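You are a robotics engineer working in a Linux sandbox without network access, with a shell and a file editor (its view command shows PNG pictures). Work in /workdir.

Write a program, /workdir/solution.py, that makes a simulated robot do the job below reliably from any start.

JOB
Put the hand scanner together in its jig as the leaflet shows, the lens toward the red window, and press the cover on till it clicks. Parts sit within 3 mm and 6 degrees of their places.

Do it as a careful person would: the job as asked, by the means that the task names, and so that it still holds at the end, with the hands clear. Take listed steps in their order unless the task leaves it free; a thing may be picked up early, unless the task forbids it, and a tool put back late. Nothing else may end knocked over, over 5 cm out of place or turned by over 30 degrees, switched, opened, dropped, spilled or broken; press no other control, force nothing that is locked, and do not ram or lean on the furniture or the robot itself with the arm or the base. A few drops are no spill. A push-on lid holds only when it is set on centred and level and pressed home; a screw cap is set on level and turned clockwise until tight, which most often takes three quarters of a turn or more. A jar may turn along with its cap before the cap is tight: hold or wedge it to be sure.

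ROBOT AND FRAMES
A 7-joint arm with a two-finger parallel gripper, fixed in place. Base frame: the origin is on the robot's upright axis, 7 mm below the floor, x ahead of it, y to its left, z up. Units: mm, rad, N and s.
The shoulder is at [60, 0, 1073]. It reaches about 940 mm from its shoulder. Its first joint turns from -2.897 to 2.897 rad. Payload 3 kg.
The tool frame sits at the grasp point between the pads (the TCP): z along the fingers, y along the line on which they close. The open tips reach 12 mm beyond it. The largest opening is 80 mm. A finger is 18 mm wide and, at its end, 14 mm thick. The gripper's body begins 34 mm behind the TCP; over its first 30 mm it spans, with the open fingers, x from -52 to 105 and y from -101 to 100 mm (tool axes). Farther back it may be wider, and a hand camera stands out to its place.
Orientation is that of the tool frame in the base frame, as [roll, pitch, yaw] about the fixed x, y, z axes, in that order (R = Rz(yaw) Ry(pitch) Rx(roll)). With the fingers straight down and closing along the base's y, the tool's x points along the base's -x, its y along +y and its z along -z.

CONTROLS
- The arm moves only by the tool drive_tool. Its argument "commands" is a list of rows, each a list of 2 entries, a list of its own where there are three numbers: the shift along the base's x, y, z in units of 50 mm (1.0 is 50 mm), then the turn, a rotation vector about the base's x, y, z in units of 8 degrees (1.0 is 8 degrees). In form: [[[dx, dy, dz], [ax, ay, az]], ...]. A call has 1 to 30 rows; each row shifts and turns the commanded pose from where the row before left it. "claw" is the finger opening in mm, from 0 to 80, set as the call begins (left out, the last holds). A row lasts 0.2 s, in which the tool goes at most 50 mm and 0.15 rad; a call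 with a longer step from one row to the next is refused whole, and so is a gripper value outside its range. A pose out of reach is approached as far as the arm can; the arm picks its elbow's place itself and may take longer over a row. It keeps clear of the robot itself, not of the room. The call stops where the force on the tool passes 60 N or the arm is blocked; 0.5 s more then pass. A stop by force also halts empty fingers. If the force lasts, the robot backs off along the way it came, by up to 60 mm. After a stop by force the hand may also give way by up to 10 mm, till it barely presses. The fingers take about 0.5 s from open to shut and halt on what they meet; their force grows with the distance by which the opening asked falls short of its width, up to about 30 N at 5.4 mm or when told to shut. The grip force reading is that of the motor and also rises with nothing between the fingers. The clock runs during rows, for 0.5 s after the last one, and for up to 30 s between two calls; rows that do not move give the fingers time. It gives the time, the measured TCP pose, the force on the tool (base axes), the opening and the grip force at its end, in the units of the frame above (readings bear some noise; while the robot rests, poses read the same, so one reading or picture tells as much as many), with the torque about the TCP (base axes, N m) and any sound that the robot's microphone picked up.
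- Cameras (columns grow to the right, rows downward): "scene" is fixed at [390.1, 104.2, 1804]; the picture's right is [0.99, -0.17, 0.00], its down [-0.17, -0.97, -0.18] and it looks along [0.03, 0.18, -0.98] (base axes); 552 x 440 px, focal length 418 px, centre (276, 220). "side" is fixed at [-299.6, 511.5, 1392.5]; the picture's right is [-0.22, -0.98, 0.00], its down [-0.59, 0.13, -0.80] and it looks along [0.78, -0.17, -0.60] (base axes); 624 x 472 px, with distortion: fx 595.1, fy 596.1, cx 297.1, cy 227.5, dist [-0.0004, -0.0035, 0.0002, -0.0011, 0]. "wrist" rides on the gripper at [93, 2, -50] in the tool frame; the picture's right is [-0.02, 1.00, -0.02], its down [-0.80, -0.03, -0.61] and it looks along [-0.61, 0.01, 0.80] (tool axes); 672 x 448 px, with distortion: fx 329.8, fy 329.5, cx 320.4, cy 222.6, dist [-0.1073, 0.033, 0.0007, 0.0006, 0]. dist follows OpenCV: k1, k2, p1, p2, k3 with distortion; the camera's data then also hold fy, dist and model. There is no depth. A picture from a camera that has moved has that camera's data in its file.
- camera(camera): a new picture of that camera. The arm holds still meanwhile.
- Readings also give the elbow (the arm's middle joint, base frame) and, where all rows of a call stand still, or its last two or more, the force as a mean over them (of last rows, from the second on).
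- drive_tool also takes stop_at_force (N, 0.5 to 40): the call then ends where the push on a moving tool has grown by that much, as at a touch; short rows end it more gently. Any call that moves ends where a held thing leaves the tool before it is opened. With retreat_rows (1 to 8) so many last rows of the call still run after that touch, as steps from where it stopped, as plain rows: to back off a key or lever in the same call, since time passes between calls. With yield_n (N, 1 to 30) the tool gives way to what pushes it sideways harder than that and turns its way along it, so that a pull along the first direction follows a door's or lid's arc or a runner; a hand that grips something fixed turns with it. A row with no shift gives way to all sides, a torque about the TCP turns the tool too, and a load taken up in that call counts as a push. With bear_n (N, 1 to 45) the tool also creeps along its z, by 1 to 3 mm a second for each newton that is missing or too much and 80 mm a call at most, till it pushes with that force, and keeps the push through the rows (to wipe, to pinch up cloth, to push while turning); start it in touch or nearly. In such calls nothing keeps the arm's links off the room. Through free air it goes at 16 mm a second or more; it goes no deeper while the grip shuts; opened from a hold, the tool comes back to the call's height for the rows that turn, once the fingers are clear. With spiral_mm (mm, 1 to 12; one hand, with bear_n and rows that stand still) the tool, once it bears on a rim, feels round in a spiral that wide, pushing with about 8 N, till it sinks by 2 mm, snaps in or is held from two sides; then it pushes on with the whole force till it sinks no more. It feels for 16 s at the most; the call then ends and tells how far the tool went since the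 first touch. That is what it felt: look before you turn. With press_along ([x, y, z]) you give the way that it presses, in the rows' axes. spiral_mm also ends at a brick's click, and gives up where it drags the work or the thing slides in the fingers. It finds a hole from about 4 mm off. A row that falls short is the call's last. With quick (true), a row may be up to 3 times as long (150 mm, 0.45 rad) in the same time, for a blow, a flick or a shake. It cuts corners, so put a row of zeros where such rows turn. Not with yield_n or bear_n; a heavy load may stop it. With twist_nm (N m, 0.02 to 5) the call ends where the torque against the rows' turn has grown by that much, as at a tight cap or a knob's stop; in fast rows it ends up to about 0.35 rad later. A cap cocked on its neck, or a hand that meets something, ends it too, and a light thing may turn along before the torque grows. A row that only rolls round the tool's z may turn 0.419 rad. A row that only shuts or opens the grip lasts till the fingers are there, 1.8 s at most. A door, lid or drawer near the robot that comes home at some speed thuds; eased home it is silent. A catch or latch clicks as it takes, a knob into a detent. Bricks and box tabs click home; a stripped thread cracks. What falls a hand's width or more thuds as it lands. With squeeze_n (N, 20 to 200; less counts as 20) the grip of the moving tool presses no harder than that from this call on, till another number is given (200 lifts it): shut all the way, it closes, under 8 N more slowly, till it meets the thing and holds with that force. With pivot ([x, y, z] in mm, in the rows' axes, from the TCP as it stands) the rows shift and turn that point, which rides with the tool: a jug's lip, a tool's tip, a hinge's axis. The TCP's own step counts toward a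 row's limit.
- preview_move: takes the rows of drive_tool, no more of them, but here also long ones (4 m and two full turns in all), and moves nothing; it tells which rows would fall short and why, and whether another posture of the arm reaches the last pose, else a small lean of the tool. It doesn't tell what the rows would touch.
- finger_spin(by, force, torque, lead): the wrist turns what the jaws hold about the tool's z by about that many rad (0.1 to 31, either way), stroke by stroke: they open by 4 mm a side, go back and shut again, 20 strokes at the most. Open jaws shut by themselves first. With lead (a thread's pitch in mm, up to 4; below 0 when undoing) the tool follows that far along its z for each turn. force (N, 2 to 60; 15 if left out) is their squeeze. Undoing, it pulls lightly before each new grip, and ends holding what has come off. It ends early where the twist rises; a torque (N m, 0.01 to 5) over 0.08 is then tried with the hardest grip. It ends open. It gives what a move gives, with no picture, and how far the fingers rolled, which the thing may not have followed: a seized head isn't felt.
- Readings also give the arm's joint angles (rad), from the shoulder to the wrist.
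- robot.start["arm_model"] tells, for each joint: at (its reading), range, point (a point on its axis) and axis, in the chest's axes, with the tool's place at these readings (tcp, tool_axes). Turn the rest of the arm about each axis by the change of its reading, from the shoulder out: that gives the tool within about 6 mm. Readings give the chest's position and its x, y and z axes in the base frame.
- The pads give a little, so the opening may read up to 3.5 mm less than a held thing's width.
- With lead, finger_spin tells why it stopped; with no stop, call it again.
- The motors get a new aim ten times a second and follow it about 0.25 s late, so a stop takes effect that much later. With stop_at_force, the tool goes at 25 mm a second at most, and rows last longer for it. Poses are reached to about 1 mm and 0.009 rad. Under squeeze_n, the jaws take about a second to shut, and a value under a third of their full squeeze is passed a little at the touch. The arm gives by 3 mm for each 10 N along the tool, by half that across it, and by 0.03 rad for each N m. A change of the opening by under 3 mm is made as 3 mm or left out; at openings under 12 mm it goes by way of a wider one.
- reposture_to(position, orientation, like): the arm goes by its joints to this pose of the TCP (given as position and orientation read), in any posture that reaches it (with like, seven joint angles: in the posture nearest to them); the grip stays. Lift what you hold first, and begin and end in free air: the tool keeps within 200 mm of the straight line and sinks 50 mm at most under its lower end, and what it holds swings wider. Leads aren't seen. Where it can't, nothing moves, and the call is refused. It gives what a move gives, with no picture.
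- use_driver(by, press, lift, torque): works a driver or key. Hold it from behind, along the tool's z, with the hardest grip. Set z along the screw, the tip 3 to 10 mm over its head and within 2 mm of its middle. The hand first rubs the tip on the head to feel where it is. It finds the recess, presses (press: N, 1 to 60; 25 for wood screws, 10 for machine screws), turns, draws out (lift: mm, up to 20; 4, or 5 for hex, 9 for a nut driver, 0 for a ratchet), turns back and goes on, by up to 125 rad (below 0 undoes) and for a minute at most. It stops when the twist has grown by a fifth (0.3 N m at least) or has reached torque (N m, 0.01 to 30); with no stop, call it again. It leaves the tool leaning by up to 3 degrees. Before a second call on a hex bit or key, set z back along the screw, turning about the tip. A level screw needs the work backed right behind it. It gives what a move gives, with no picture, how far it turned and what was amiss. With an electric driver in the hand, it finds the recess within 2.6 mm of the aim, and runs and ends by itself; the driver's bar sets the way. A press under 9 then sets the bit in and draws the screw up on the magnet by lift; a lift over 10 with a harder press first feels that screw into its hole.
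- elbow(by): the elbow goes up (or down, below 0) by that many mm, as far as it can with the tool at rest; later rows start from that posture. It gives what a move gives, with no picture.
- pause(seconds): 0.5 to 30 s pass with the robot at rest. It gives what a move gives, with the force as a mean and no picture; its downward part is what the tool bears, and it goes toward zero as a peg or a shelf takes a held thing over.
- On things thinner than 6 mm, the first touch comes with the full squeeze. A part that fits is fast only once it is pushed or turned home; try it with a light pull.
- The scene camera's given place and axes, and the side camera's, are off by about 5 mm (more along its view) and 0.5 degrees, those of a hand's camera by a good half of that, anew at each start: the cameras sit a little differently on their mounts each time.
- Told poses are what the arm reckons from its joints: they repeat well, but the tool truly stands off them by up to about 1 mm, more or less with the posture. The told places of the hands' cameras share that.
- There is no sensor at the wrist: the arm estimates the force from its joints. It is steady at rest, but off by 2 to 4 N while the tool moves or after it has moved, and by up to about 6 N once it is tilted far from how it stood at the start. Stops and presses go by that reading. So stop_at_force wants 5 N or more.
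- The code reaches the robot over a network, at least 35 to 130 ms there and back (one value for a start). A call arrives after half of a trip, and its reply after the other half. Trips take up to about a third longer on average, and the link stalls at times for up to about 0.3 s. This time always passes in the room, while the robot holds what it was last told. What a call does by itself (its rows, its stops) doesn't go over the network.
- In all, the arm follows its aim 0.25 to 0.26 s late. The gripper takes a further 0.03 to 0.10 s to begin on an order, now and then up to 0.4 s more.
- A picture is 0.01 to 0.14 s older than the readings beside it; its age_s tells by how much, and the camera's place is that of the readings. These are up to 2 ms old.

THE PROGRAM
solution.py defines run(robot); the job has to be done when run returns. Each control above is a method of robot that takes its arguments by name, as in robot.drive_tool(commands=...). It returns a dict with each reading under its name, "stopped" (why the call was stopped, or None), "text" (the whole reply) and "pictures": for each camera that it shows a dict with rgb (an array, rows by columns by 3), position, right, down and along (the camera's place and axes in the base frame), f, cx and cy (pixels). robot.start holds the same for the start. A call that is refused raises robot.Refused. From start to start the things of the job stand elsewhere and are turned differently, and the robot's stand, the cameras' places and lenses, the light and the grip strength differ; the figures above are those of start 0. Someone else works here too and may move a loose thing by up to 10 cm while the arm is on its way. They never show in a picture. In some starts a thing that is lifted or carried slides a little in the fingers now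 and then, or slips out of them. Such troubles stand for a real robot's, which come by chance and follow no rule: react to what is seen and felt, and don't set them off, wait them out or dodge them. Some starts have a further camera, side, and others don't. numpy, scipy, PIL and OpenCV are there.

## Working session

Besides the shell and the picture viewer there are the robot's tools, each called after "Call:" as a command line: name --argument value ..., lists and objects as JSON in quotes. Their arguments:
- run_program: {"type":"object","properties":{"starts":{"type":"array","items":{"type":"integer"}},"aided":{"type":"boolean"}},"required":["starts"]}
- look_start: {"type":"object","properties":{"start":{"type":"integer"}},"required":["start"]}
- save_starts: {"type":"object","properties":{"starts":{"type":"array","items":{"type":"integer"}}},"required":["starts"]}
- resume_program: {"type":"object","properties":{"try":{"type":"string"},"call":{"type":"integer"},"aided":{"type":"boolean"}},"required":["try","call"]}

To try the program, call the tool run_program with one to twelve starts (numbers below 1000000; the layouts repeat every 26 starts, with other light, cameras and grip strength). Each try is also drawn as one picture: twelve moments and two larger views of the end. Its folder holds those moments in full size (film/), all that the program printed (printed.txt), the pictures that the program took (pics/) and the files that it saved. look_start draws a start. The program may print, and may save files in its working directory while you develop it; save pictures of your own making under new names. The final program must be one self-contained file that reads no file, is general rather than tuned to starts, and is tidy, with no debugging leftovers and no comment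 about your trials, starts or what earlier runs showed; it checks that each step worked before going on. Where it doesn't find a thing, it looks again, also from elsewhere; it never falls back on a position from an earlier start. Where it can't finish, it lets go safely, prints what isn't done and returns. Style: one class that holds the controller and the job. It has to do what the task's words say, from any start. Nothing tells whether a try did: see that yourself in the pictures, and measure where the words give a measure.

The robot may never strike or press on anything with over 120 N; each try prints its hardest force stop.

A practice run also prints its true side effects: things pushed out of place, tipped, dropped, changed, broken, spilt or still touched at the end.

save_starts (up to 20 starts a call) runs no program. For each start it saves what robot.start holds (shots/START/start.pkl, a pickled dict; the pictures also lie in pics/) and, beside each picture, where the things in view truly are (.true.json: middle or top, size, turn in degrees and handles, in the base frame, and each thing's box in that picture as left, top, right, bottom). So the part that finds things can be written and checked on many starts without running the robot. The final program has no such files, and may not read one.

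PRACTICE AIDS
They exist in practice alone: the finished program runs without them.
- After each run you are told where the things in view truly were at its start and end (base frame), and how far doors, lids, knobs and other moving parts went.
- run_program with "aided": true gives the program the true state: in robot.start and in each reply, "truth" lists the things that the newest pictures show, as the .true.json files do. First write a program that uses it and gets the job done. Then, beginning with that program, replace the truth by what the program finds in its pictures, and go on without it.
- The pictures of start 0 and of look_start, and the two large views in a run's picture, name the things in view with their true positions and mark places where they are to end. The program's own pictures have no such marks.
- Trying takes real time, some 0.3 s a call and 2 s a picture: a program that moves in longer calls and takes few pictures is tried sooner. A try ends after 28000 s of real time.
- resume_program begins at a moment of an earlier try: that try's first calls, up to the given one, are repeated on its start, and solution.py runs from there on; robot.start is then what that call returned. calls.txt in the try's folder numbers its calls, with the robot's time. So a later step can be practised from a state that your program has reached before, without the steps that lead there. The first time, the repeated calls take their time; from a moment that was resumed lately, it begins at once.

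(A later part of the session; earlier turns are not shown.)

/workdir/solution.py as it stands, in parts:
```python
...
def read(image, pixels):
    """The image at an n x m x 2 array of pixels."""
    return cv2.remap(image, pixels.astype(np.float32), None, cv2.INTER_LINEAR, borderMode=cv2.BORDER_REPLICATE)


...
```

Call:
run_program --starts '[120,121,122,123,124,125,126,127,128,129,130,131]'

```text
start 120: the program ran to its end; ended at 759 s after 441 calls; force stops 0; side effects: none; picture: runs/048_start120/film.png
truly, at the start (base frame, mm): lower scanner shell middle [15.0, 498.0, 750.0], turned -86.0 degrees; silver scan module middle [174.0, 404.0, 752.0], turned -177.0 degrees; blue battery pack middle [66.0, 767.0, 753.0], turned -125.0 degrees; red scanner window middle [504.0, 146.0, 757.0], turned 42.0 degrees; green circuit board middle [598.0, 353.0, 743.0], turned -28.0 degrees; teal scanner trigger middle [341.0, 233.0, 747.0], turned -151.0 degrees; scanner cover middle [453.0, 282.0, 747.0], turned 45.0 degrees; scanner leaflet middle [404.0, 524.0, 877.0], turned -36.0 degrees; light switch rocker middle [642.0, 426.0, 1188.0], turned to 7.0 degrees (shut -7.0, open 7.0)
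truly, at the end (base frame, mm): lower scanner shell middle [298.0, 375.0, 757.0], turned -36.0 degrees; silver scan module middle [352.0, 405.0, 763.0], turned -35.0 degrees; blue battery pack middle [248.0, 363.0, 763.0], turned -50.0 degrees; red scanner window middle [374.0, 389.0, 764.0], turned 144.0 degrees; green circuit board middle [316.0, 430.0, 769.0], turned -35.0 degrees; teal scanner trigger middle [297.0, 384.0, 765.0], turned -49.0 degrees; scanner cover middle [297.0, 375.0, 777.0], turned -36.0 degrees; scanner leaflet middle [404.0, 524.0, 877.0], turned -36.0 degrees; light switch rocker middle [642.0, 426.0, 1188.0], turned to 7.0 degrees (shut -7.0, open 7.0)
truly, parts that move: light switch rocker turns from -7 (shut) to 7 (open) degrees: 7 at the start, 7 to 7 on the way, 7 at the end; brown order box inner wall turns from 90 (shut) to 0 (open) degrees: -0 at the start, -0 to -0 on the way, -0 at the end; brown order box wall top turns from 90 (shut) to 0 (open) degrees: -0 at the start, -0 to -0 on the way, -0 at the end; brown order box front wall turns from 90 (shut) to 0 (open) degrees: -0 at the start, -0 to -0 on the way, -0 at the end; brown order box left front ear turns from 90 (shut) to 0 (open) degrees: -0 at the start, -0 to -0 on the way, -0 at the end; brown order box right front ear turns from 90 (shut) to 0 (open) degrees: -0 at the start, -0 to -0 on the way, -0 at the end
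Trouble: the battery slipped out of the fingers.
Done: the scanner is together.

start 121: the program ran to its end; ended at 730 s after 433 calls; force stops 0; side effects: none; picture: runs/048_start121/film.png
truly, at the start (base frame, mm): lower scanner shell middle [713.0, 301.0, 756.0], turned 132.0 degrees; silver scan module middle [435.0, 720.0, 758.0], turned 88.0 degrees; blue battery pack middle [390.0, 681.0, 759.0], turned 62.0 degrees; red scanner window middle [761.0, 147.0, 763.0], turned 59.0 degrees; green circuit board middle [820.0, 163.0, 749.0], turned 140.0 degrees; teal scanner trigger middle [660.0, 416.0, 761.0], turned 116.0 degrees; scanner cover middle [464.0, 543.0, 753.0], turned -136.0 degrees; button tin middle [745.0, -177.0, 751.0], turned -23.0 degrees
truly, at the end (base frame, mm): lower scanner shell middle [615.0, 410.0, 763.0], turned -49.0 degrees; silver scan module middle [674.0, 426.0, 769.0], turned -49.0 degrees; blue battery pack middle [564.0, 410.0, 769.0], turned 118.0 degrees; red scanner window middle [690.0, 408.0, 770.0], turned -49.0 degrees; green circuit board middle [644.0, 458.0, 775.0], turned -49.0 degrees; teal scanner trigger middle [616.0, 420.0, 770.0], turned -62.0 degrees; scanner cover middle [614.0, 410.0, 783.0], turned -49.0 degrees; scanner leaflet middle [699.0, 579.0, 881.0], turned -50.0 degrees
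truly, parts that move: brown order box inner wall turns from 90 (shut) to 0 (open) degrees: -0 at the start, -0 to -0 on the way, -0 at the end; brown order box wall top turns from 90 (shut) to 0 (open) degrees: -0 at the start, -0 to -0 on the way, -0 at the end; brown order box front wall turns from 90 (shut) to 0 (open) degrees: -0 at the start, -0 to -0 on the way, -0 at the end; brown order box left front ear turns from 90 (shut) to 0 (open) degrees: -0 at the start, -0 to -0 on the way, -0 at the end; brown order box right front ear turns from 90 (shut) to 0 (open) degrees: -0 at the start, -0 to -0 on the way, -0 at the end
Trouble: the trigger slipped out of the fingers.
Trouble: the board slipped out of the fingers.
Trouble: the trigger is not where it was.
Done: the scanner is together.

start 122: the program ran to its end; ended at 545 s after 334 calls; force stops 0; side effects: none; picture: runs/048_start122/film.png
truly, at the start (base frame, mm): lower scanner shell middle [438.0, 618.0, 765.0], turned -34.0 degrees; silver scan module middle [353.0, 740.0, 768.0], turned -53.0 degrees; blue battery pack middle [236.0, 751.0, 769.0], turned 40.0 degrees; red scanner window middle [679.0, 256.0, 774.0], turned 24.0 degrees; green circuit board middle [822.0, 375.0, 758.0], turned -90.0 degrees; teal scanner trigger middle [632.0, 224.0, 765.0], turned 73.0 degrees; scanner cover middle [589.0, 399.0, 762.0], turned 163.0 degrees
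truly, at the end (base frame, mm): lower scanner shell middle [539.0, 512.0, 774.0], turned -54.0 degrees; silver scan module middle [607.0, 524.0, 780.0], turned -54.0 degrees; blue battery pack middle [482.0, 516.0, 780.0], turned 113.0 degrees; red scanner window middle [624.0, 500.0, 781.0], turned 126.0 degrees; green circuit board middle [578.0, 563.0, 787.0], turned -54.0 degrees; teal scanner trigger middle [542.0, 522.0, 782.0], turned -69.0 degrees; scanner cover middle [539.0, 512.0, 796.0], turned -54.0 degrees; scanner leaflet middle [692.0, 616.0, 887.0], turned -53.0 degrees
truly, parts that move: brown order box inner wall turns from 90 (shut) to 0 (open) degrees: -0 at the start, -0 to -0 on the way, -0 at the end; brown order box wall top turns from 90 (shut) to 0 (open) degrees: -0 at the start, -0 to -0 on the way, -0 at the end; brown order box front wall turns from 90 (shut) to 0 (open) degrees: -0 at the start, -0 to -0 on the way, -0 at the end; brown order box left front ear turns from 90 (shut) to 0 (open) degrees: -0 at the start, -0 to -0 on the way, -0 at the end; brown order box right front ear turns from 90 (shut) to 0 (open) degrees: -0 at the start, -0 to -0 on the way, -0 at the end
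Trouble: the battery is not where it was.
Done: the scanner is together.

start 123: the program ran to its end; ended at 626 s after 362 calls; force stops 0; side effects: none; picture: runs/048_start123/film.png
truly, at the start (base frame, mm): lower scanner shell middle [466.0, 280.0, 756.0], turned 134.0 degrees; silver scan module middle [293.0, 806.0, 759.0], turned 69.0 degrees; blue battery pack middle [130.0, 710.0, 759.0], turned -170.0 degrees; red scanner window middle [473.0, 132.0, 764.0], turned 35.0 degrees; green circuit board middle [711.0, 139.0, 748.0], turned 87.0 degrees; teal scanner trigger middle [638.0, 207.0, 753.0], turned 117.0 degrees; scanner cover middle [299.0, 543.0, 752.0], turned 119.0 degrees; scanner leaflet middle [511.0, 554.0, 885.0], turned -58.0 degrees; light switch rocker middle [715.0, 321.0, 1193.0], turned to 7.0 degrees (shut -7.0, open 7.0)
truly, at the end (base frame, mm): lower scanner shell middle [379.0, 415.0, 764.0], turned -60.0 degrees; silver scan module middle [448.0, 420.0, 770.0], turned -60.0 degrees; blue battery pack middle [324.0, 425.0, 771.0], turned -74.0 degrees; red scanner window middle [461.0, 395.0, 771.0], turned 121.0 degrees; green circuit board middle [422.0, 461.0, 778.0], turned -60.0 degrees; teal scanner trigger middle [383.0, 425.0, 772.0], turned -74.0 degrees; scanner cover middle [379.0, 415.0, 786.0], turned -60.0 degrees; scanner leaflet middle [511.0, 554.0, 885.0], turned -58.0 degrees; light switch rocker middle [715.0, 321.0, 1193.0], turned to 7.0 degrees (shut -7.0, open 7.0)
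truly, parts that move: light switch rocker turns from -7 (shut) to 7 (open) degrees: 7 at the start, 7 to 7 on the way, 7 at the end; brown order box inner wall turns from 90 (shut) to 0 (open) degrees: -0 at the start, -0 to -0 on the way, -0 at the end; brown order box wall top turns from 90 (shut) to 0 (open) degrees: -0 at the start, -0 to -0 on the way, -0 at the end; brown order box front wall turns from 90 (shut) to 0 (open) degrees: -0 at the start, -0 to -0 on the way, -0 at the end; brown order box left front ear turns from 90 (shut) to 0 (open) degrees: -0 at the start, -0 to -0 on the way, -0 at the end; brown order box right front ear turns from 90 (shut) to 0 (open) degrees: -0 at the start, -0 to -0 on the way, -0 at the end; brown order box left side turns from 90 (shut) to 0 (open) degrees: 0 at the start, 0 to 0 on the way, 0 at the end
Done: the scanner is together.

start 124: the program ran to its end; ended at 587 s after 356 calls; force stops 0; side effects: none; picture: runs/048_start124/film.png
truly, at the start (base frame, mm): lower scanner shell middle [439.0, 625.0, 746.0], turned -43.0 degrees; silver scan module middle [539.0, 465.0, 756.0], turned -47.0 degrees; blue battery pack middle [378.0, 715.0, 749.0], turned -148.0 degrees; red scanner window middle [742.0, 235.0, 753.0], turned 40.0 degrees; green circuit board middle [841.0, 276.0, 738.0], turned -65.0 degrees; teal scanner trigger middle [395.0, 787.0, 743.0], turned -127.0 degrees; scanner cover middle [679.0, 358.0, 742.0], turned -48.0 degrees
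truly, at the end (base frame, mm): lower scanner shell middle [572.0, 482.0, 754.0], turned -44.0 degrees; silver scan module middle [634.0, 505.0, 759.0], turned -44.0 degrees; blue battery pack middle [519.0, 476.0, 760.0], turned 122.0 degrees; red scanner window middle [654.0, 486.0, 760.0], turned 136.0 degrees; green circuit board middle [600.0, 537.0, 766.0], turned -43.0 degrees; teal scanner trigger middle [573.0, 492.0, 761.0], turned -58.0 degrees; scanner cover middle [572.0, 482.0, 775.0], turned -44.0 degrees; scanner leaflet middle [712.0, 600.0, 869.0], turned -43.0 degrees; light switch rocker middle [920.0, 485.0, 1183.0], turned to 7.0 degrees (shut -7.0, open 7.0)
truly, parts that move: brown order box inner wall turns from 90 (shut) to 0 (open) degrees: -0 at the start, -0 to -0 on the way, -0 at the end; brown order box wall top turns from 90 (shut) to 0 (open) degrees: -0 at the start, -0 to -0 on the way, -0 at the end; brown order box front wall turns from 90 (shut) to 0 (open) degrees: -0 at the start, -0 to -0 on the way, -0 at the end; brown order box left front ear turns from 90 (shut) to 0 (open) degrees: -0 at the start, -0 to -0 on the way, -0 at the end; brown order box right front ear turns from 90 (shut) to 0 (open) degrees: -0 at the start, -0 to -0 on the way, -0 at the end; light switch rocker turns from -7 (shut) to 7 (open) degrees: 7 at the start, 7 to 7 on the way, 7 at the end; brown order box left side turns from 90 (shut) to 0 (open) degrees: 0 at the start, 0 to 0 on the way, 0 at the end
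Trouble: the module slipped out of the fingers.
Trouble: the fingers did not close on the shell.
Done: the scanner is together.

start 125: the program ran to its end; ended at 514 s after 305 calls; force stops 0; side effects: none; picture: runs/048_start125/film.png
truly, at the start (base frame, mm): lower scanner shell middle [513.0, 336.0, 748.0], turned -42.0 degrees; silver scan module middle [465.0, 461.0, 751.0], turned 49.0 degrees; blue battery pack middle [546.0, 598.0, 751.0], turned 127.0 degrees; red scanner window middle [792.0, -33.0, 756.0], turned 36.0 degrees; green circuit board middle [842.0, -6.0, 742.0], turned 17.0 degrees; teal scanner trigger middle [923.0, -84.0, 745.0], turned -179.0 degrees; scanner cover middle [744.0, 103.0, 744.0], turned -161.0 degrees
truly, at the end (base frame, mm): lower scanner shell middle [647.0, 227.0, 756.0], turned -49.0 degrees; silver scan module middle [714.0, 245.0, 763.0], turned -49.0 degrees; blue battery pack middle [589.0, 227.0, 763.0], turned -63.0 degrees; red scanner window middle [733.0, 222.0, 764.0], turned 131.0 degrees; green circuit board middle [681.0, 282.0, 770.0], turned -49.0 degrees; teal scanner trigger middle [649.0, 238.0, 765.0], turned -63.0 degrees; scanner cover middle [646.0, 227.0, 779.0], turned -49.0 degrees; scanner leaflet middle [784.0, 348.0, 866.0], turned -49.0 degrees; light switch rocker middle [993.0, 198.0, 1184.0], turned to 7.0 degrees (shut -7.0, open 7.0)
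truly, parts that move: brown order box inner wall turns from 90 (shut) to 0 (open) degrees: -0 at the start, -0 to -0 on the way, -0 at the end; brown order box wall top turns from 90 (shut) to 0 (open) degrees: -0 at the start, -0 to -0 on the way, -0 at the end; brown order box front wall turns from 90 (shut) to 0 (open) degrees: -0 at the start, -0 to -0 on the way, -0 at the end; brown order box left front ear turns from 90 (shut) to 0 (open) degrees: -0 at the start, -0 to -0 on the way, -0 at the end; light switch rocker turns from -7 (shut) to 7 (open) degrees: 7 at the start, 7 to 7 on the way, 7 at the end; brown order box right front ear turns from 90 (shut) to 0 (open) degrees: -0 at the start, -0 to -0 on the way, -0 at the end; brown order box left side turns from 90 (shut) to 0 (open) degrees: 0 at the start, 0 to 0 on the way, 0 at the end
Done: the scanner is together.

start 126: the program ran to its end; ended at 581 s after 352 calls; force stops 0; side effects: none; picture: runs/048_start126/film.png
truly, at the start (base frame, mm): lower scanner shell middle [351.0, 544.0, 750.0], turned -25.0 degrees; silver scan module middle [781.0, 286.0, 753.0], turned -58.0 degrees; blue battery pack middle [388.0, 731.0, 754.0], turned -2.0 degrees; red scanner window middle [694.0, 227.0, 759.0], turned 52.0 degrees; green circuit board middle [862.0, 300.0, 743.0], turned 25.0 degrees; teal scanner trigger middle [238.0, 682.0, 747.0], turned 84.0 degrees; scanner cover middle [614.0, 338.0, 747.0], turned -164.0 degrees; blue brake roller middle [-7.0, 678.0, 757.0], turned -130.0 degrees; steel roller middle [-47.0, 631.0, 757.0], turned -130.0 degrees; steel roller middle [32.0, 724.0, 757.0], turned 50.0 degrees; red end stop middle [-108.0, 560.0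, 771.0], turned 50.0 degrees; steel roller middle [72.0, 772.0, 757.0], turned -130.0 degrees
truly, at the end (base frame, mm): lower scanner shell middle [502.0, 443.0, 759.0], turned -40.0 degrees; silver scan module middle [567.0, 472.0, 765.0], turned -40.0 degrees; blue battery pack middle [445.0, 434.0, 766.0], turned 126.0 degrees; red scanner window middle [590.0, 453.0, 766.0], turned -41.0 degrees; green circuit board middle [528.0, 503.0, 773.0], turned -40.0 degrees; teal scanner trigger middle [502.0, 454.0, 767.0], turned -54.0 degrees; scanner cover middle [502.0, 443.0, 781.0], turned -40.0 degrees; scanner leaflet middle [620.0, 583.0, 881.0], turned -40.0 degrees; light switch rocker middle [850.0, 467.0, 1187.0], turned to 7.0 degrees (shut -7.0, open 7.0)
truly, parts that move: brown order box inner wall turns from 90 (shut) to 0 (open) degrees: -0 at the start, -0 to -0 on the way, -0 at the end; brown order box wall top turns from 90 (shut) to 0 (open) degrees: -0 at the start, -0 to -0 on the way, -0 at the end; brown order box front wall turns from 90 (shut) to 0 (open) degrees: -0 at the start, -0 to -0 on the way, -0 at the end; brown order box right front ear turns from 90 (shut) to 0 (open) degrees: -0 at the start, -0 to -0 on the way, -0 at the end; light switch rocker turns from -7 (shut) to 7 (open) degrees: 7 at the start, 7 to 7 on the way, 7 at the end; brown order box left front ear turns from 90 (shut) to 0 (open) degrees: -0 at the start, -0 to -0 on the way, -0 at the end
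Done: the scanner is together.

start 127: the program ran to its end; ended at 657 s after 372 calls; force stops 0; side effects: none; picture: runs/048_start127/film.png
truly, at the start (base frame, mm): lower scanner shell middle [410.0, 696.0, 756.0], turned 30.0 degrees; silver scan module middle [235.0, 644.0, 758.0], turned -115.0 degrees; blue battery pack middle [356.0, 446.0, 759.0], turned -72.0 degrees; red scanner window middle [602.0, 85.0, 763.0], turned 28.0 degrees; green circuit board middle [759.0, 252.0, 749.0], turned 7.0 degrees; teal scanner trigger middle [616.0, 181.0, 753.0], turned 27.0 degrees; scanner cover middle [551.0, 237.0, 752.0], turned -50.0 degrees; steel roller middle [-24.0, 681.0, 765.0], turned -144.0 degrees; red end stop middle [-99.0, 626.0, 778.0], turned 36.0 degrees; blue brake roller middle [26.0, 718.0, 765.0], turned -144.0 degrees
truly, at the end (base frame, mm): lower scanner shell middle [467.0, 371.0, 763.0], turned -54.0 degrees; silver scan module middle [528.0, 382.0, 769.0], turned -54.0 degrees; blue battery pack middle [416.0, 375.0, 769.0], turned 112.0 degrees; red scanner window middle [544.0, 361.0, 769.0], turned -54.0 degrees; green circuit board middle [502.0, 418.0, 775.0], turned -53.0 degrees; teal scanner trigger middle [469.0, 380.0, 770.0], turned -67.0 degrees; scanner cover middle [467.0, 371.0, 783.0], turned -54.0 degrees; scanner leaflet middle [612.0, 464.0, 884.0], turned -54.0 degrees; light switch rocker middle [810.0, 313.0, 1194.0], turned to 7.0 degrees (shut -7.0, open 7.0)
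truly, parts that move: brown order box inner wall turns from 90 (shut) to 0 (open) degrees: -0 at the start, -0 to -0 on the way, -0 at the end; brown order box wall top turns from 90 (shut) to 0 (open) degrees: -0 at the start, -0 to -0 on the way, -0 at the end; brown order box front wall turns from 90 (shut) to 0 (open) degrees: -0 at the start, -0 to -0 on the way, -0 at the end; brown order box left front ear turns from 90 (shut) to 0 (open) degrees: -0 at the start, -0 to -0 on the way, -0 at the end; light switch rocker turns from -7 (shut) to 7 (open) degrees: 7 at the start, 7 to 7 on the way, 7 at the end; brown order box left side turns from 90 (shut) to 0 (open) degrees: 0 at the start, 0 to 0 on the way, 0 at the end
Trouble: the shell slipped out of the fingers.
Trouble: the board slipped out of the fingers.
Done: the scanner is together.

start 128: the program ran to its end; ended at 580 s after 344 calls; force stops 0; side effects: none; picture: runs/048_start128/film.png
truly, at the start (base frame, mm): lower scanner shell middle [305.0, 478.0, 746.0], turned 7.0 degrees; silver scan module middle [245.0, 730.0, 748.0], turned 74.0 degrees; blue battery pack middle [120.0, 561.0, 749.0], turned 156.0 degrees; red scanner window middle [587.0, 157.0, 753.0], turned 43.0 degrees; green circuit board middle [761.0, 211.0, 739.0], turned 3.0 degrees; teal scanner trigger middle [336.0, 323.0, 743.0], turned -19.0 degrees; scanner cover middle [534.0, 267.0, 743.0], turned -41.0 degrees; scanner leaflet middle [536.0, 539.0, 880.0], turned -43.0 degrees; light switch rocker middle [759.0, 411.0, 1184.0], turned to 7.0 degrees (shut -7.0, open 7.0)
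truly, at the end (base frame, mm): lower scanner shell middle [412.0, 404.0, 753.0], turned -43.0 degrees; silver scan module middle [468.0, 426.0, 758.0], turned -43.0 degrees; blue battery pack middle [361.0, 399.0, 759.0], turned 123.0 degrees; red scanner window middle [488.0, 409.0, 759.0], turned 136.0 degrees; green circuit board middle [437.0, 456.0, 765.0], turned -44.0 degrees; teal scanner trigger middle [412.0, 414.0, 760.0], turned -57.0 degrees; scanner cover middle [411.0, 405.0, 773.0], turned -43.0 degrees; scanner leaflet middle [536.0, 539.0, 880.0], turned -43.0 degrees
truly, parts that move: light switch rocker turns from -7 (shut) to 7 (open) degrees: 7 at the start, 7 to 7 on the way, 7 at the end
Trouble: the board is not where it was.
Done: the scanner is together.

start 129: the program ran to its end; ended at 544 s after 320 calls; force stops 0; side effects: none; picture: runs/048_start129/film.png
truly, at the start (base frame, mm): lower scanner shell middle [325.0, 821.0, 754.0], turned 143.0 degrees; silver scan module middle [236.0, 691.0, 756.0], turned -110.0 degrees; blue battery pack middle [346.0, 600.0, 757.0], turned -113.0 degrees; red scanner window middle [586.0, 237.0, 761.0], turned 41.0 degrees; green circuit board middle [621.0, 134.0, 748.0], turned 55.0 degrees; teal scanner trigger middle [581.0, 184.0, 751.0], turned 145.0 degrees; scanner cover middle [525.0, 344.0, 750.0], turned -165.0 degrees
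truly, at the end (base frame, mm): lower scanner shell middle [436.0, 489.0, 762.0], turned -49.0 degrees; silver scan module middle [498.0, 506.0, 767.0], turned -49.0 degrees; blue battery pack middle [382.0, 488.0, 768.0], turned -62.0 degrees; red scanner window middle [516.0, 485.0, 768.0], turned 131.0 degrees; green circuit board middle [467.0, 540.0, 774.0], turned -49.0 degrees; teal scanner trigger middle [438.0, 499.0, 769.0], turned -61.0 degrees; scanner cover middle [436.0, 489.0, 782.0], turned -49.0 degrees; scanner leaflet middle [574.0, 608.0, 888.0], turned -49.0 degrees; light switch rocker middle [783.0, 458.0, 1191.0], turned to 7.0 degrees (shut -7.0, open 7.0)
truly, parts that move: brown order box inner wall turns from 90 (shut) to 0 (open) degrees: -0 at the start, -0 to -0 on the way, -0 at the end; brown order box wall top turns from 90 (shut) to 0 (open) degrees: -0 at the start, -0 to -0 on the way, -0 at the end; brown order box front wall turns from 90 (shut) to 0 (open) degrees: -0 at the start, -0 to -0 on the way, -0 at the end; brown order box left front ear turns from 90 (shut) to 0 (open) degrees: -0 at the start, -0 to -0 on the way, -0 at the end; brown order box right front ear turns from 90 (shut) to 0 (open) degrees: -0 at the start, -0 to -0 on the way, -0 at the end; light switch rocker turns from -7 (shut) to 7 (open) degrees: 7 at the start, 7 to 7 on the way, 7 at the end; brown order box left side turns from 90 (shut) to 0 (open) degrees: 0 at the start, 0 to 0 on the way, 0 at the end
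Done: the scanner is together.

start 130: the program ran to its end; ended at 506 s after 306 calls; force stops 0; side effects: none; picture: runs/048_start130/film.png
truly, at the start (base frame, mm): lower scanner shell middle [388.0, 549.0, 761.0], turned 58.0 degrees; silver scan module middle [321.0, 704.0, 764.0], turned 120.0 degrees; blue battery pack middle [209.0, 621.0, 764.0], turned 11.0 degrees; red scanner window middle [694.0, 178.0, 769.0], turned 50.0 degrees; green circuit board middle [750.0, 72.0, 755.0], turned 87.0 degrees; teal scanner trigger middle [633.0, 170.0, 759.0], turned 177.0 degrees; scanner cover middle [627.0, 303.0, 758.0], turned -38.0 degrees
truly, at the end (base frame, mm): lower scanner shell middle [527.0, 430.0, 769.0], turned -43.0 degrees; silver scan module middle [584.0, 451.0, 774.0], turned -43.0 degrees; blue battery pack middle [477.0, 424.0, 775.0], turned -57.0 degrees; red scanner window middle [602.0, 434.0, 775.0], turned -43.0 degrees; green circuit board middle [551.0, 480.0, 781.0], turned -41.0 degrees; teal scanner trigger middle [527.0, 439.0, 776.0], turned -59.0 degrees; scanner cover middle [527.0, 430.0, 788.0], turned -43.0 degrees; scanner leaflet middle [617.0, 581.0, 893.0], turned -43.0 degrees; light switch rocker middle [874.0, 437.0, 1200.0], turned to 7.0 degrees (shut -7.0, open 7.0)
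truly, parts that move: brown order box inner wall turns from 90 (shut) to 0 (open) degrees: -0 at the start, -0 to -0 on the way, -0 at the end; brown order box wall top turns from 90 (shut) to 0 (open) degrees: -0 at the start, -0 to -0 on the way, -0 at the end; brown order box front wall turns from 90 (shut) to 0 (open) degrees: -0 at the start, -0 to -0 on the way, -0 at the end; brown order box left front ear turns from 90 (shut) to 0 (open) degrees: -0 at the start, -0 to -0 on the way, -0 at the end; brown order box right front ear turns from 90 (shut) to 0 (open) degrees: -0 at the start, -0 to -0 on the way, -0 at the end; light switch rocker turns from -7 (shut) to 7 (open) degrees: 7 at the start, 7 to 7 on the way, 7 at the end; brown order box left side turns from 90 (shut) to 0 (open) degrees: 0 at the start, 0 to 0 on the way, 0 at the end
Done: the scanner is together.

start 131: the program ran to its end; ended at 839 s after 464 calls; force stops 0; side effects: none; picture: runs/048_start131/film.png
truly, at the start (base frame, mm): lower scanner shell middle [501.0, 381.0, 750.0], turned -47.0 degrees; silver scan module middle [49.0, 628.0, 753.0], turned 83.0 degrees; blue battery pack middle [261.0, 788.0, 753.0], turned -75.0 degrees; red scanner window middle [543.0, 252.0, 758.0], turned 64.0 degrees; green circuit board middle [660.0, 462.0, 742.0], turned -97.0 degrees; teal scanner trigger middle [704.0, 271.0, 747.0], turned 54.0 degrees; scanner cover middle [185.0, 618.0, 746.0], turned -136.0 degrees; scanner leaflet middle [475.0, 650.0, 872.0], turned -41.0 degrees
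truly, at the end (base frame, mm): lower scanner shell middle [361.0, 498.0, 758.0], turned -41.0 degrees; silver scan module middle [426.0, 526.0, 764.0], turned -40.0 degrees; blue battery pack middle [304.0, 490.0, 765.0], turned 125.0 degrees; red scanner window middle [449.0, 506.0, 766.0], turned -41.0 degrees; green circuit board middle [388.0, 559.0, 772.0], turned -41.0 degrees; teal scanner trigger middle [362.0, 509.0, 766.0], turned -55.0 degrees; scanner cover middle [361.0, 498.0, 781.0], turned -41.0 degrees; scanner leaflet middle [475.0, 650.0, 872.0], turned -41.0 degrees; light switch rocker middle [709.0, 517.0, 1186.0], turned to 7.0 degrees (shut -7.0, open 7.0)
truly, parts that move: brown order box inner wall turns from 90 (shut) to 0 (open) degrees: -0 at the start, -0 to -0 on the way, -0 at the end; light switch rocker turns from -7 (shut) to 7 (open) degrees: 7 at the start, 7 to 7 on the way, 7 at the end; brown order box wall top turns from 90 (shut) to 0 (open) degrees: -0 at the start, -0 to -0 on the way, -0 at the end; brown order box front wall turns from 90 (shut) to 0 (open) degrees: -0 at the start, -0 to -0 on the way, -0 at the end; brown order box left front ear turns from 90 (shut) to 0 (open) degrees: -0 at the start, -0 to -0 on the way, -0 at the end
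Trouble: the module slipped out of the fingers.
Trouble: the board slipped out of the fingers.
Done: the scanner is together.
```

```bash
cd /workdir; ls runs/048_start131; cat > dev/chk.py <<'E'
import sys,numpy as np
# rows: shell,module,battery,window,board,trigger,cover as x,y,z,yaw
NOM=np.array([(30.5,63.5),(-38,-44.5),(60,63.5),(-19.6,62.5),(-8.2,7.7),(0,0)]); YAW=np.array([0,-13.8,0,0,-13.8,0]); SYM=np.array([360,180,180,360,360,360])
for line in sys.stdin:
    s,*v=line.split(); A=np.array(v,float).reshape(7,4); a=np.radians(A[0,3]); R=np.array([[np.cos(a),-np.sin(a)],[np.sin(a),np.cos(a)]])
    P=(A[1:,:2]-A[0,:2])@R; k=(P*NOM).sum()/(NOM**2).sum(); e=np.linalg.norm(P-k*NOM,axis=1); y=(A[1:,3]-A[0,3]-YAW+SYM/2)%SYM-SYM/2
    print(s,'k %.2f'%k,'worst xy %.1f mm'%e.max(),'worst turn %.0f'%np.abs(y).max(),'z/k',((A[1:,2]-A[0,2])/k).round(0))
E
python3 dev/chk.py <<'E'
120 298 375 757 -36 352 405 763 -35 248 363 763 -50 374 389 764 144 316 430 769 -35 297 384 765 -49 297 375 777 -36
121 615 410 763 -49 674 426 769 -49 564 410 769 118 690 408 770 -49 644 458 775 -49 616 420 770 -62 614 410 783 -49
122 539 512 774 -54 607 524 780 -54 482 516 780 113 624 500 781 126 578 563 787 -54 542 522 782 -69 539 512 796 -54
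123 379 415 764 -60 448 420 770 -60 324 425 771 -74 461 395 771 121 422 461 778 -60 383 425 772 -74 379 415 786 -60
124 572 482 754 -44 634 505 759 -44 519 476 760 122 654 486 760 136 600 537 766 -43 573 492 761 -58 572 482 775 -44
125 647 227 756 -49 714 245 763 -49 589 227 763 -63 733 222 764 131 681 282 770 -49 649 238 765 -63 646 227 779 -49
126 502 443 759 -40 567 472 765 -40 445 434 766 126 590 453 766 -41 528 503 773 -40 502 454 767 -54 502 443 781 -40
127 467 371 763 -54 528 382 769 -54 416 375 769 112 544 361 769 -54 502 418 775 -53 469 380 770 -67 467 371 783 -54
128 412 404 753 -43 468 426 758 -43 361 399 759 123 488 409 759 136 437 456 765 -44 412 414 760 -57 411 405 773 -43
129 436 489 762 -49 498 506 767 -49 382 488 768 -62 516 485 768 131 467 540 774 -49 438 499 769 -61 436 489 782 -49
130 527 430 769 -43 584 451 774 -43 477 424 775 -57 602 434 775 -43 551 480 781 -41 527 439 776 -59 527 430 788 -43
131 361 498 758 -41 426 526 764 -40 304 490 765 125 449 506 766 -41 388 559 772 -41 362 509 766 -55 361 498 781 -41
E
sed -n 1,20p solution.py; grep -n "#" solution.py | grep -v "# ---" | cut -c1-140
```

```text
calls.txt
film
film.png
pics
printed.txt
solution.py
120 k 0.88 worst xy 1.1 mm worst turn 1 z/k [ 7.  7.  8. 14.  9. 23.]
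121 k 0.86 worst xy 1.2 mm worst turn 1 z/k [ 7.  7.  8. 14.  8. 23.]
122 k 0.98 worst xy 1.9 mm worst turn 1 z/k [ 6.  6.  7. 13.  8. 22.]
123 k 0.97 worst xy 1.6 mm worst turn 1 z/k [ 6.  7.  7. 14.  8. 23.]
124 k 0.93 worst xy 1.6 mm worst turn 1 z/k [ 5.  6.  6. 13.  7. 22.]
125 k 0.99 worst xy 1.6 mm worst turn 0 z/k [ 7.  7.  8. 14.  9. 23.]
126 k 1.00 worst xy 1.4 mm worst turn 1 z/k [ 6.  7.  7. 14.  8. 22.]
127 k 0.88 worst xy 1.2 mm worst turn 1 z/k [ 7.  7.  7. 14.  8. 23.]
128 k 0.87 worst xy 1.4 mm worst turn 1 z/k [ 6.  7.  7. 14.  8. 23.]
129 k 0.92 worst xy 1.6 mm worst turn 2 z/k [ 5.  7.  7. 13.  8. 22.]
130 k 0.86 worst xy 1.2 mm worst turn 2 z/k [ 6.  7.  7. 14.  8. 22.]
131 k 1.01 worst xy 2.2 mm worst turn 1 z/k [ 6.  7.  8. 14.  8. 23.]
"""Puts the hand scanner together in its jig.

Every part is found by fitting a drawing of it to the edges in the wrist camera's pictures: on
the bench, in the fingers and in its seat. Lengths are in mm, angles in rad, poses are 4 x 4.
"""
import itertools
import math
from types import SimpleNamespace as Record

import cv2
import numpy as np
from scipy import ndimage
from scipy.optimize import least_squares
from scipy.spatial import ConvexHull, KDTree
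from scipy.spatial.transform import Rotation

PI = math.pi


# ---------------------------------------------------------------------------------- geometry
220:# At size 1, each standing on z = 0. The jig, the shell and the cover share their axes: x toward
221:# the window, y from the handle to the head.
322:# The robot's hand in the tool's axes; a finger has its pad at y = 0.
689:# Hue range in degrees and least saturation, with the jig's plate taken as white: as a rule, and
690:# where glare or what lies behind pales the colour.
699:# The ways in which a part may lie, and those in which it may be set down on its way to upright.
972:# Where each part sits, the shell in the jig and the others in the shell, and how far it sinks
973:# from where it first could touch its guides.
977:# The parts that have to be pressed home, and the points on their tops to press.
```

View /workdir/runs/048_start131/film.png

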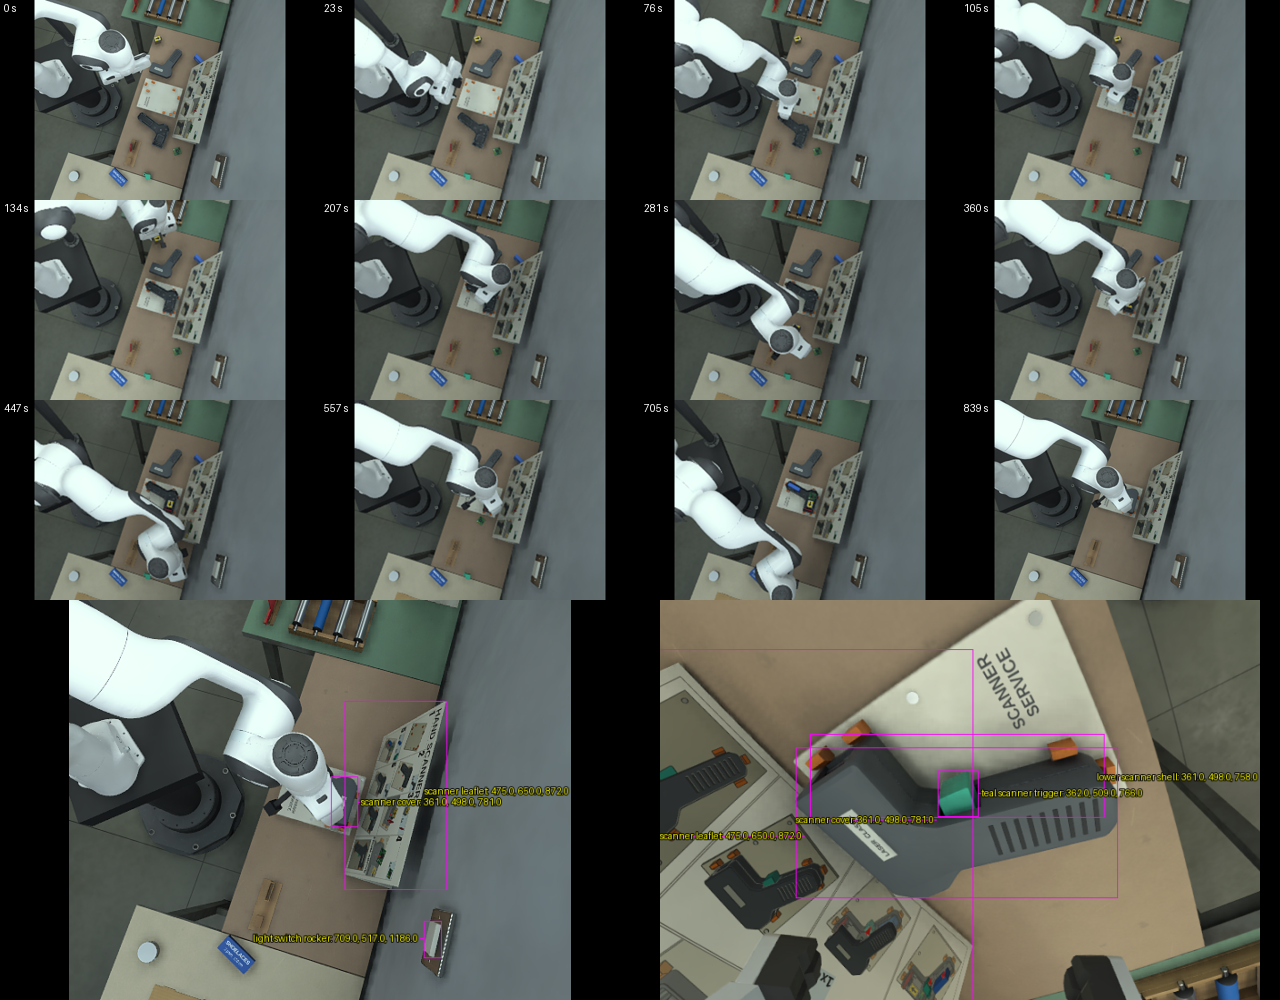

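```bash
cd /workdir && wc -l solution.py && python3 -c "import ast;ast.parse(open('solution.py').read());print('ok')" && grep -n -i -E "truth|DEV|open\(|imwrite|np\.save|pickle" solution.py | head; cat dev/chk.py
```

```text
1982 solution.py
ok
1309:        return self.develop(view)
1311:    def develop(self, view):
1386:        self.take_stock([self.develop(view) for view in wide + close[-3:]])
import sys,numpy as np
# rows: shell,module,battery,window,board,trigger,cover as x,y,z,yaw
NOM=np.array([(30.5,63.5),(-38,-44.5),(60,63.5),(-19.6,62.5),(-8.2,7.7),(0,0)]); YAW=np.array([0,-13.8,0,0,-13.8,0]); SYM=np.array([360,180,180,360,360,360])
for line in sys.stdin:
    s,*v=line.split(); A=np.array(v,float).reshape(7,4); a=np.radians(A[0,3]); R=np.array([[np.cos(a),-np.sin(a)],[np.sin(a),np.cos(a)]])
    P=(A[1:,:2]-A[0,:2])@R; k=(P*NOM).sum()/(NOM**2).sum(); e=np.linalg.norm(P-k*NOM,axis=1); y=(A[1:,3]-A[0,3]-YAW+SYM/2)%SYM-SYM/2
    print(s,'k %.2f'%k,'worst xy %.1f mm'%e.max(),'worst turn %.0f'%np.abs(y).max(),'z/k',((A[1:,2]-A[0,2])/k).round(0))
```

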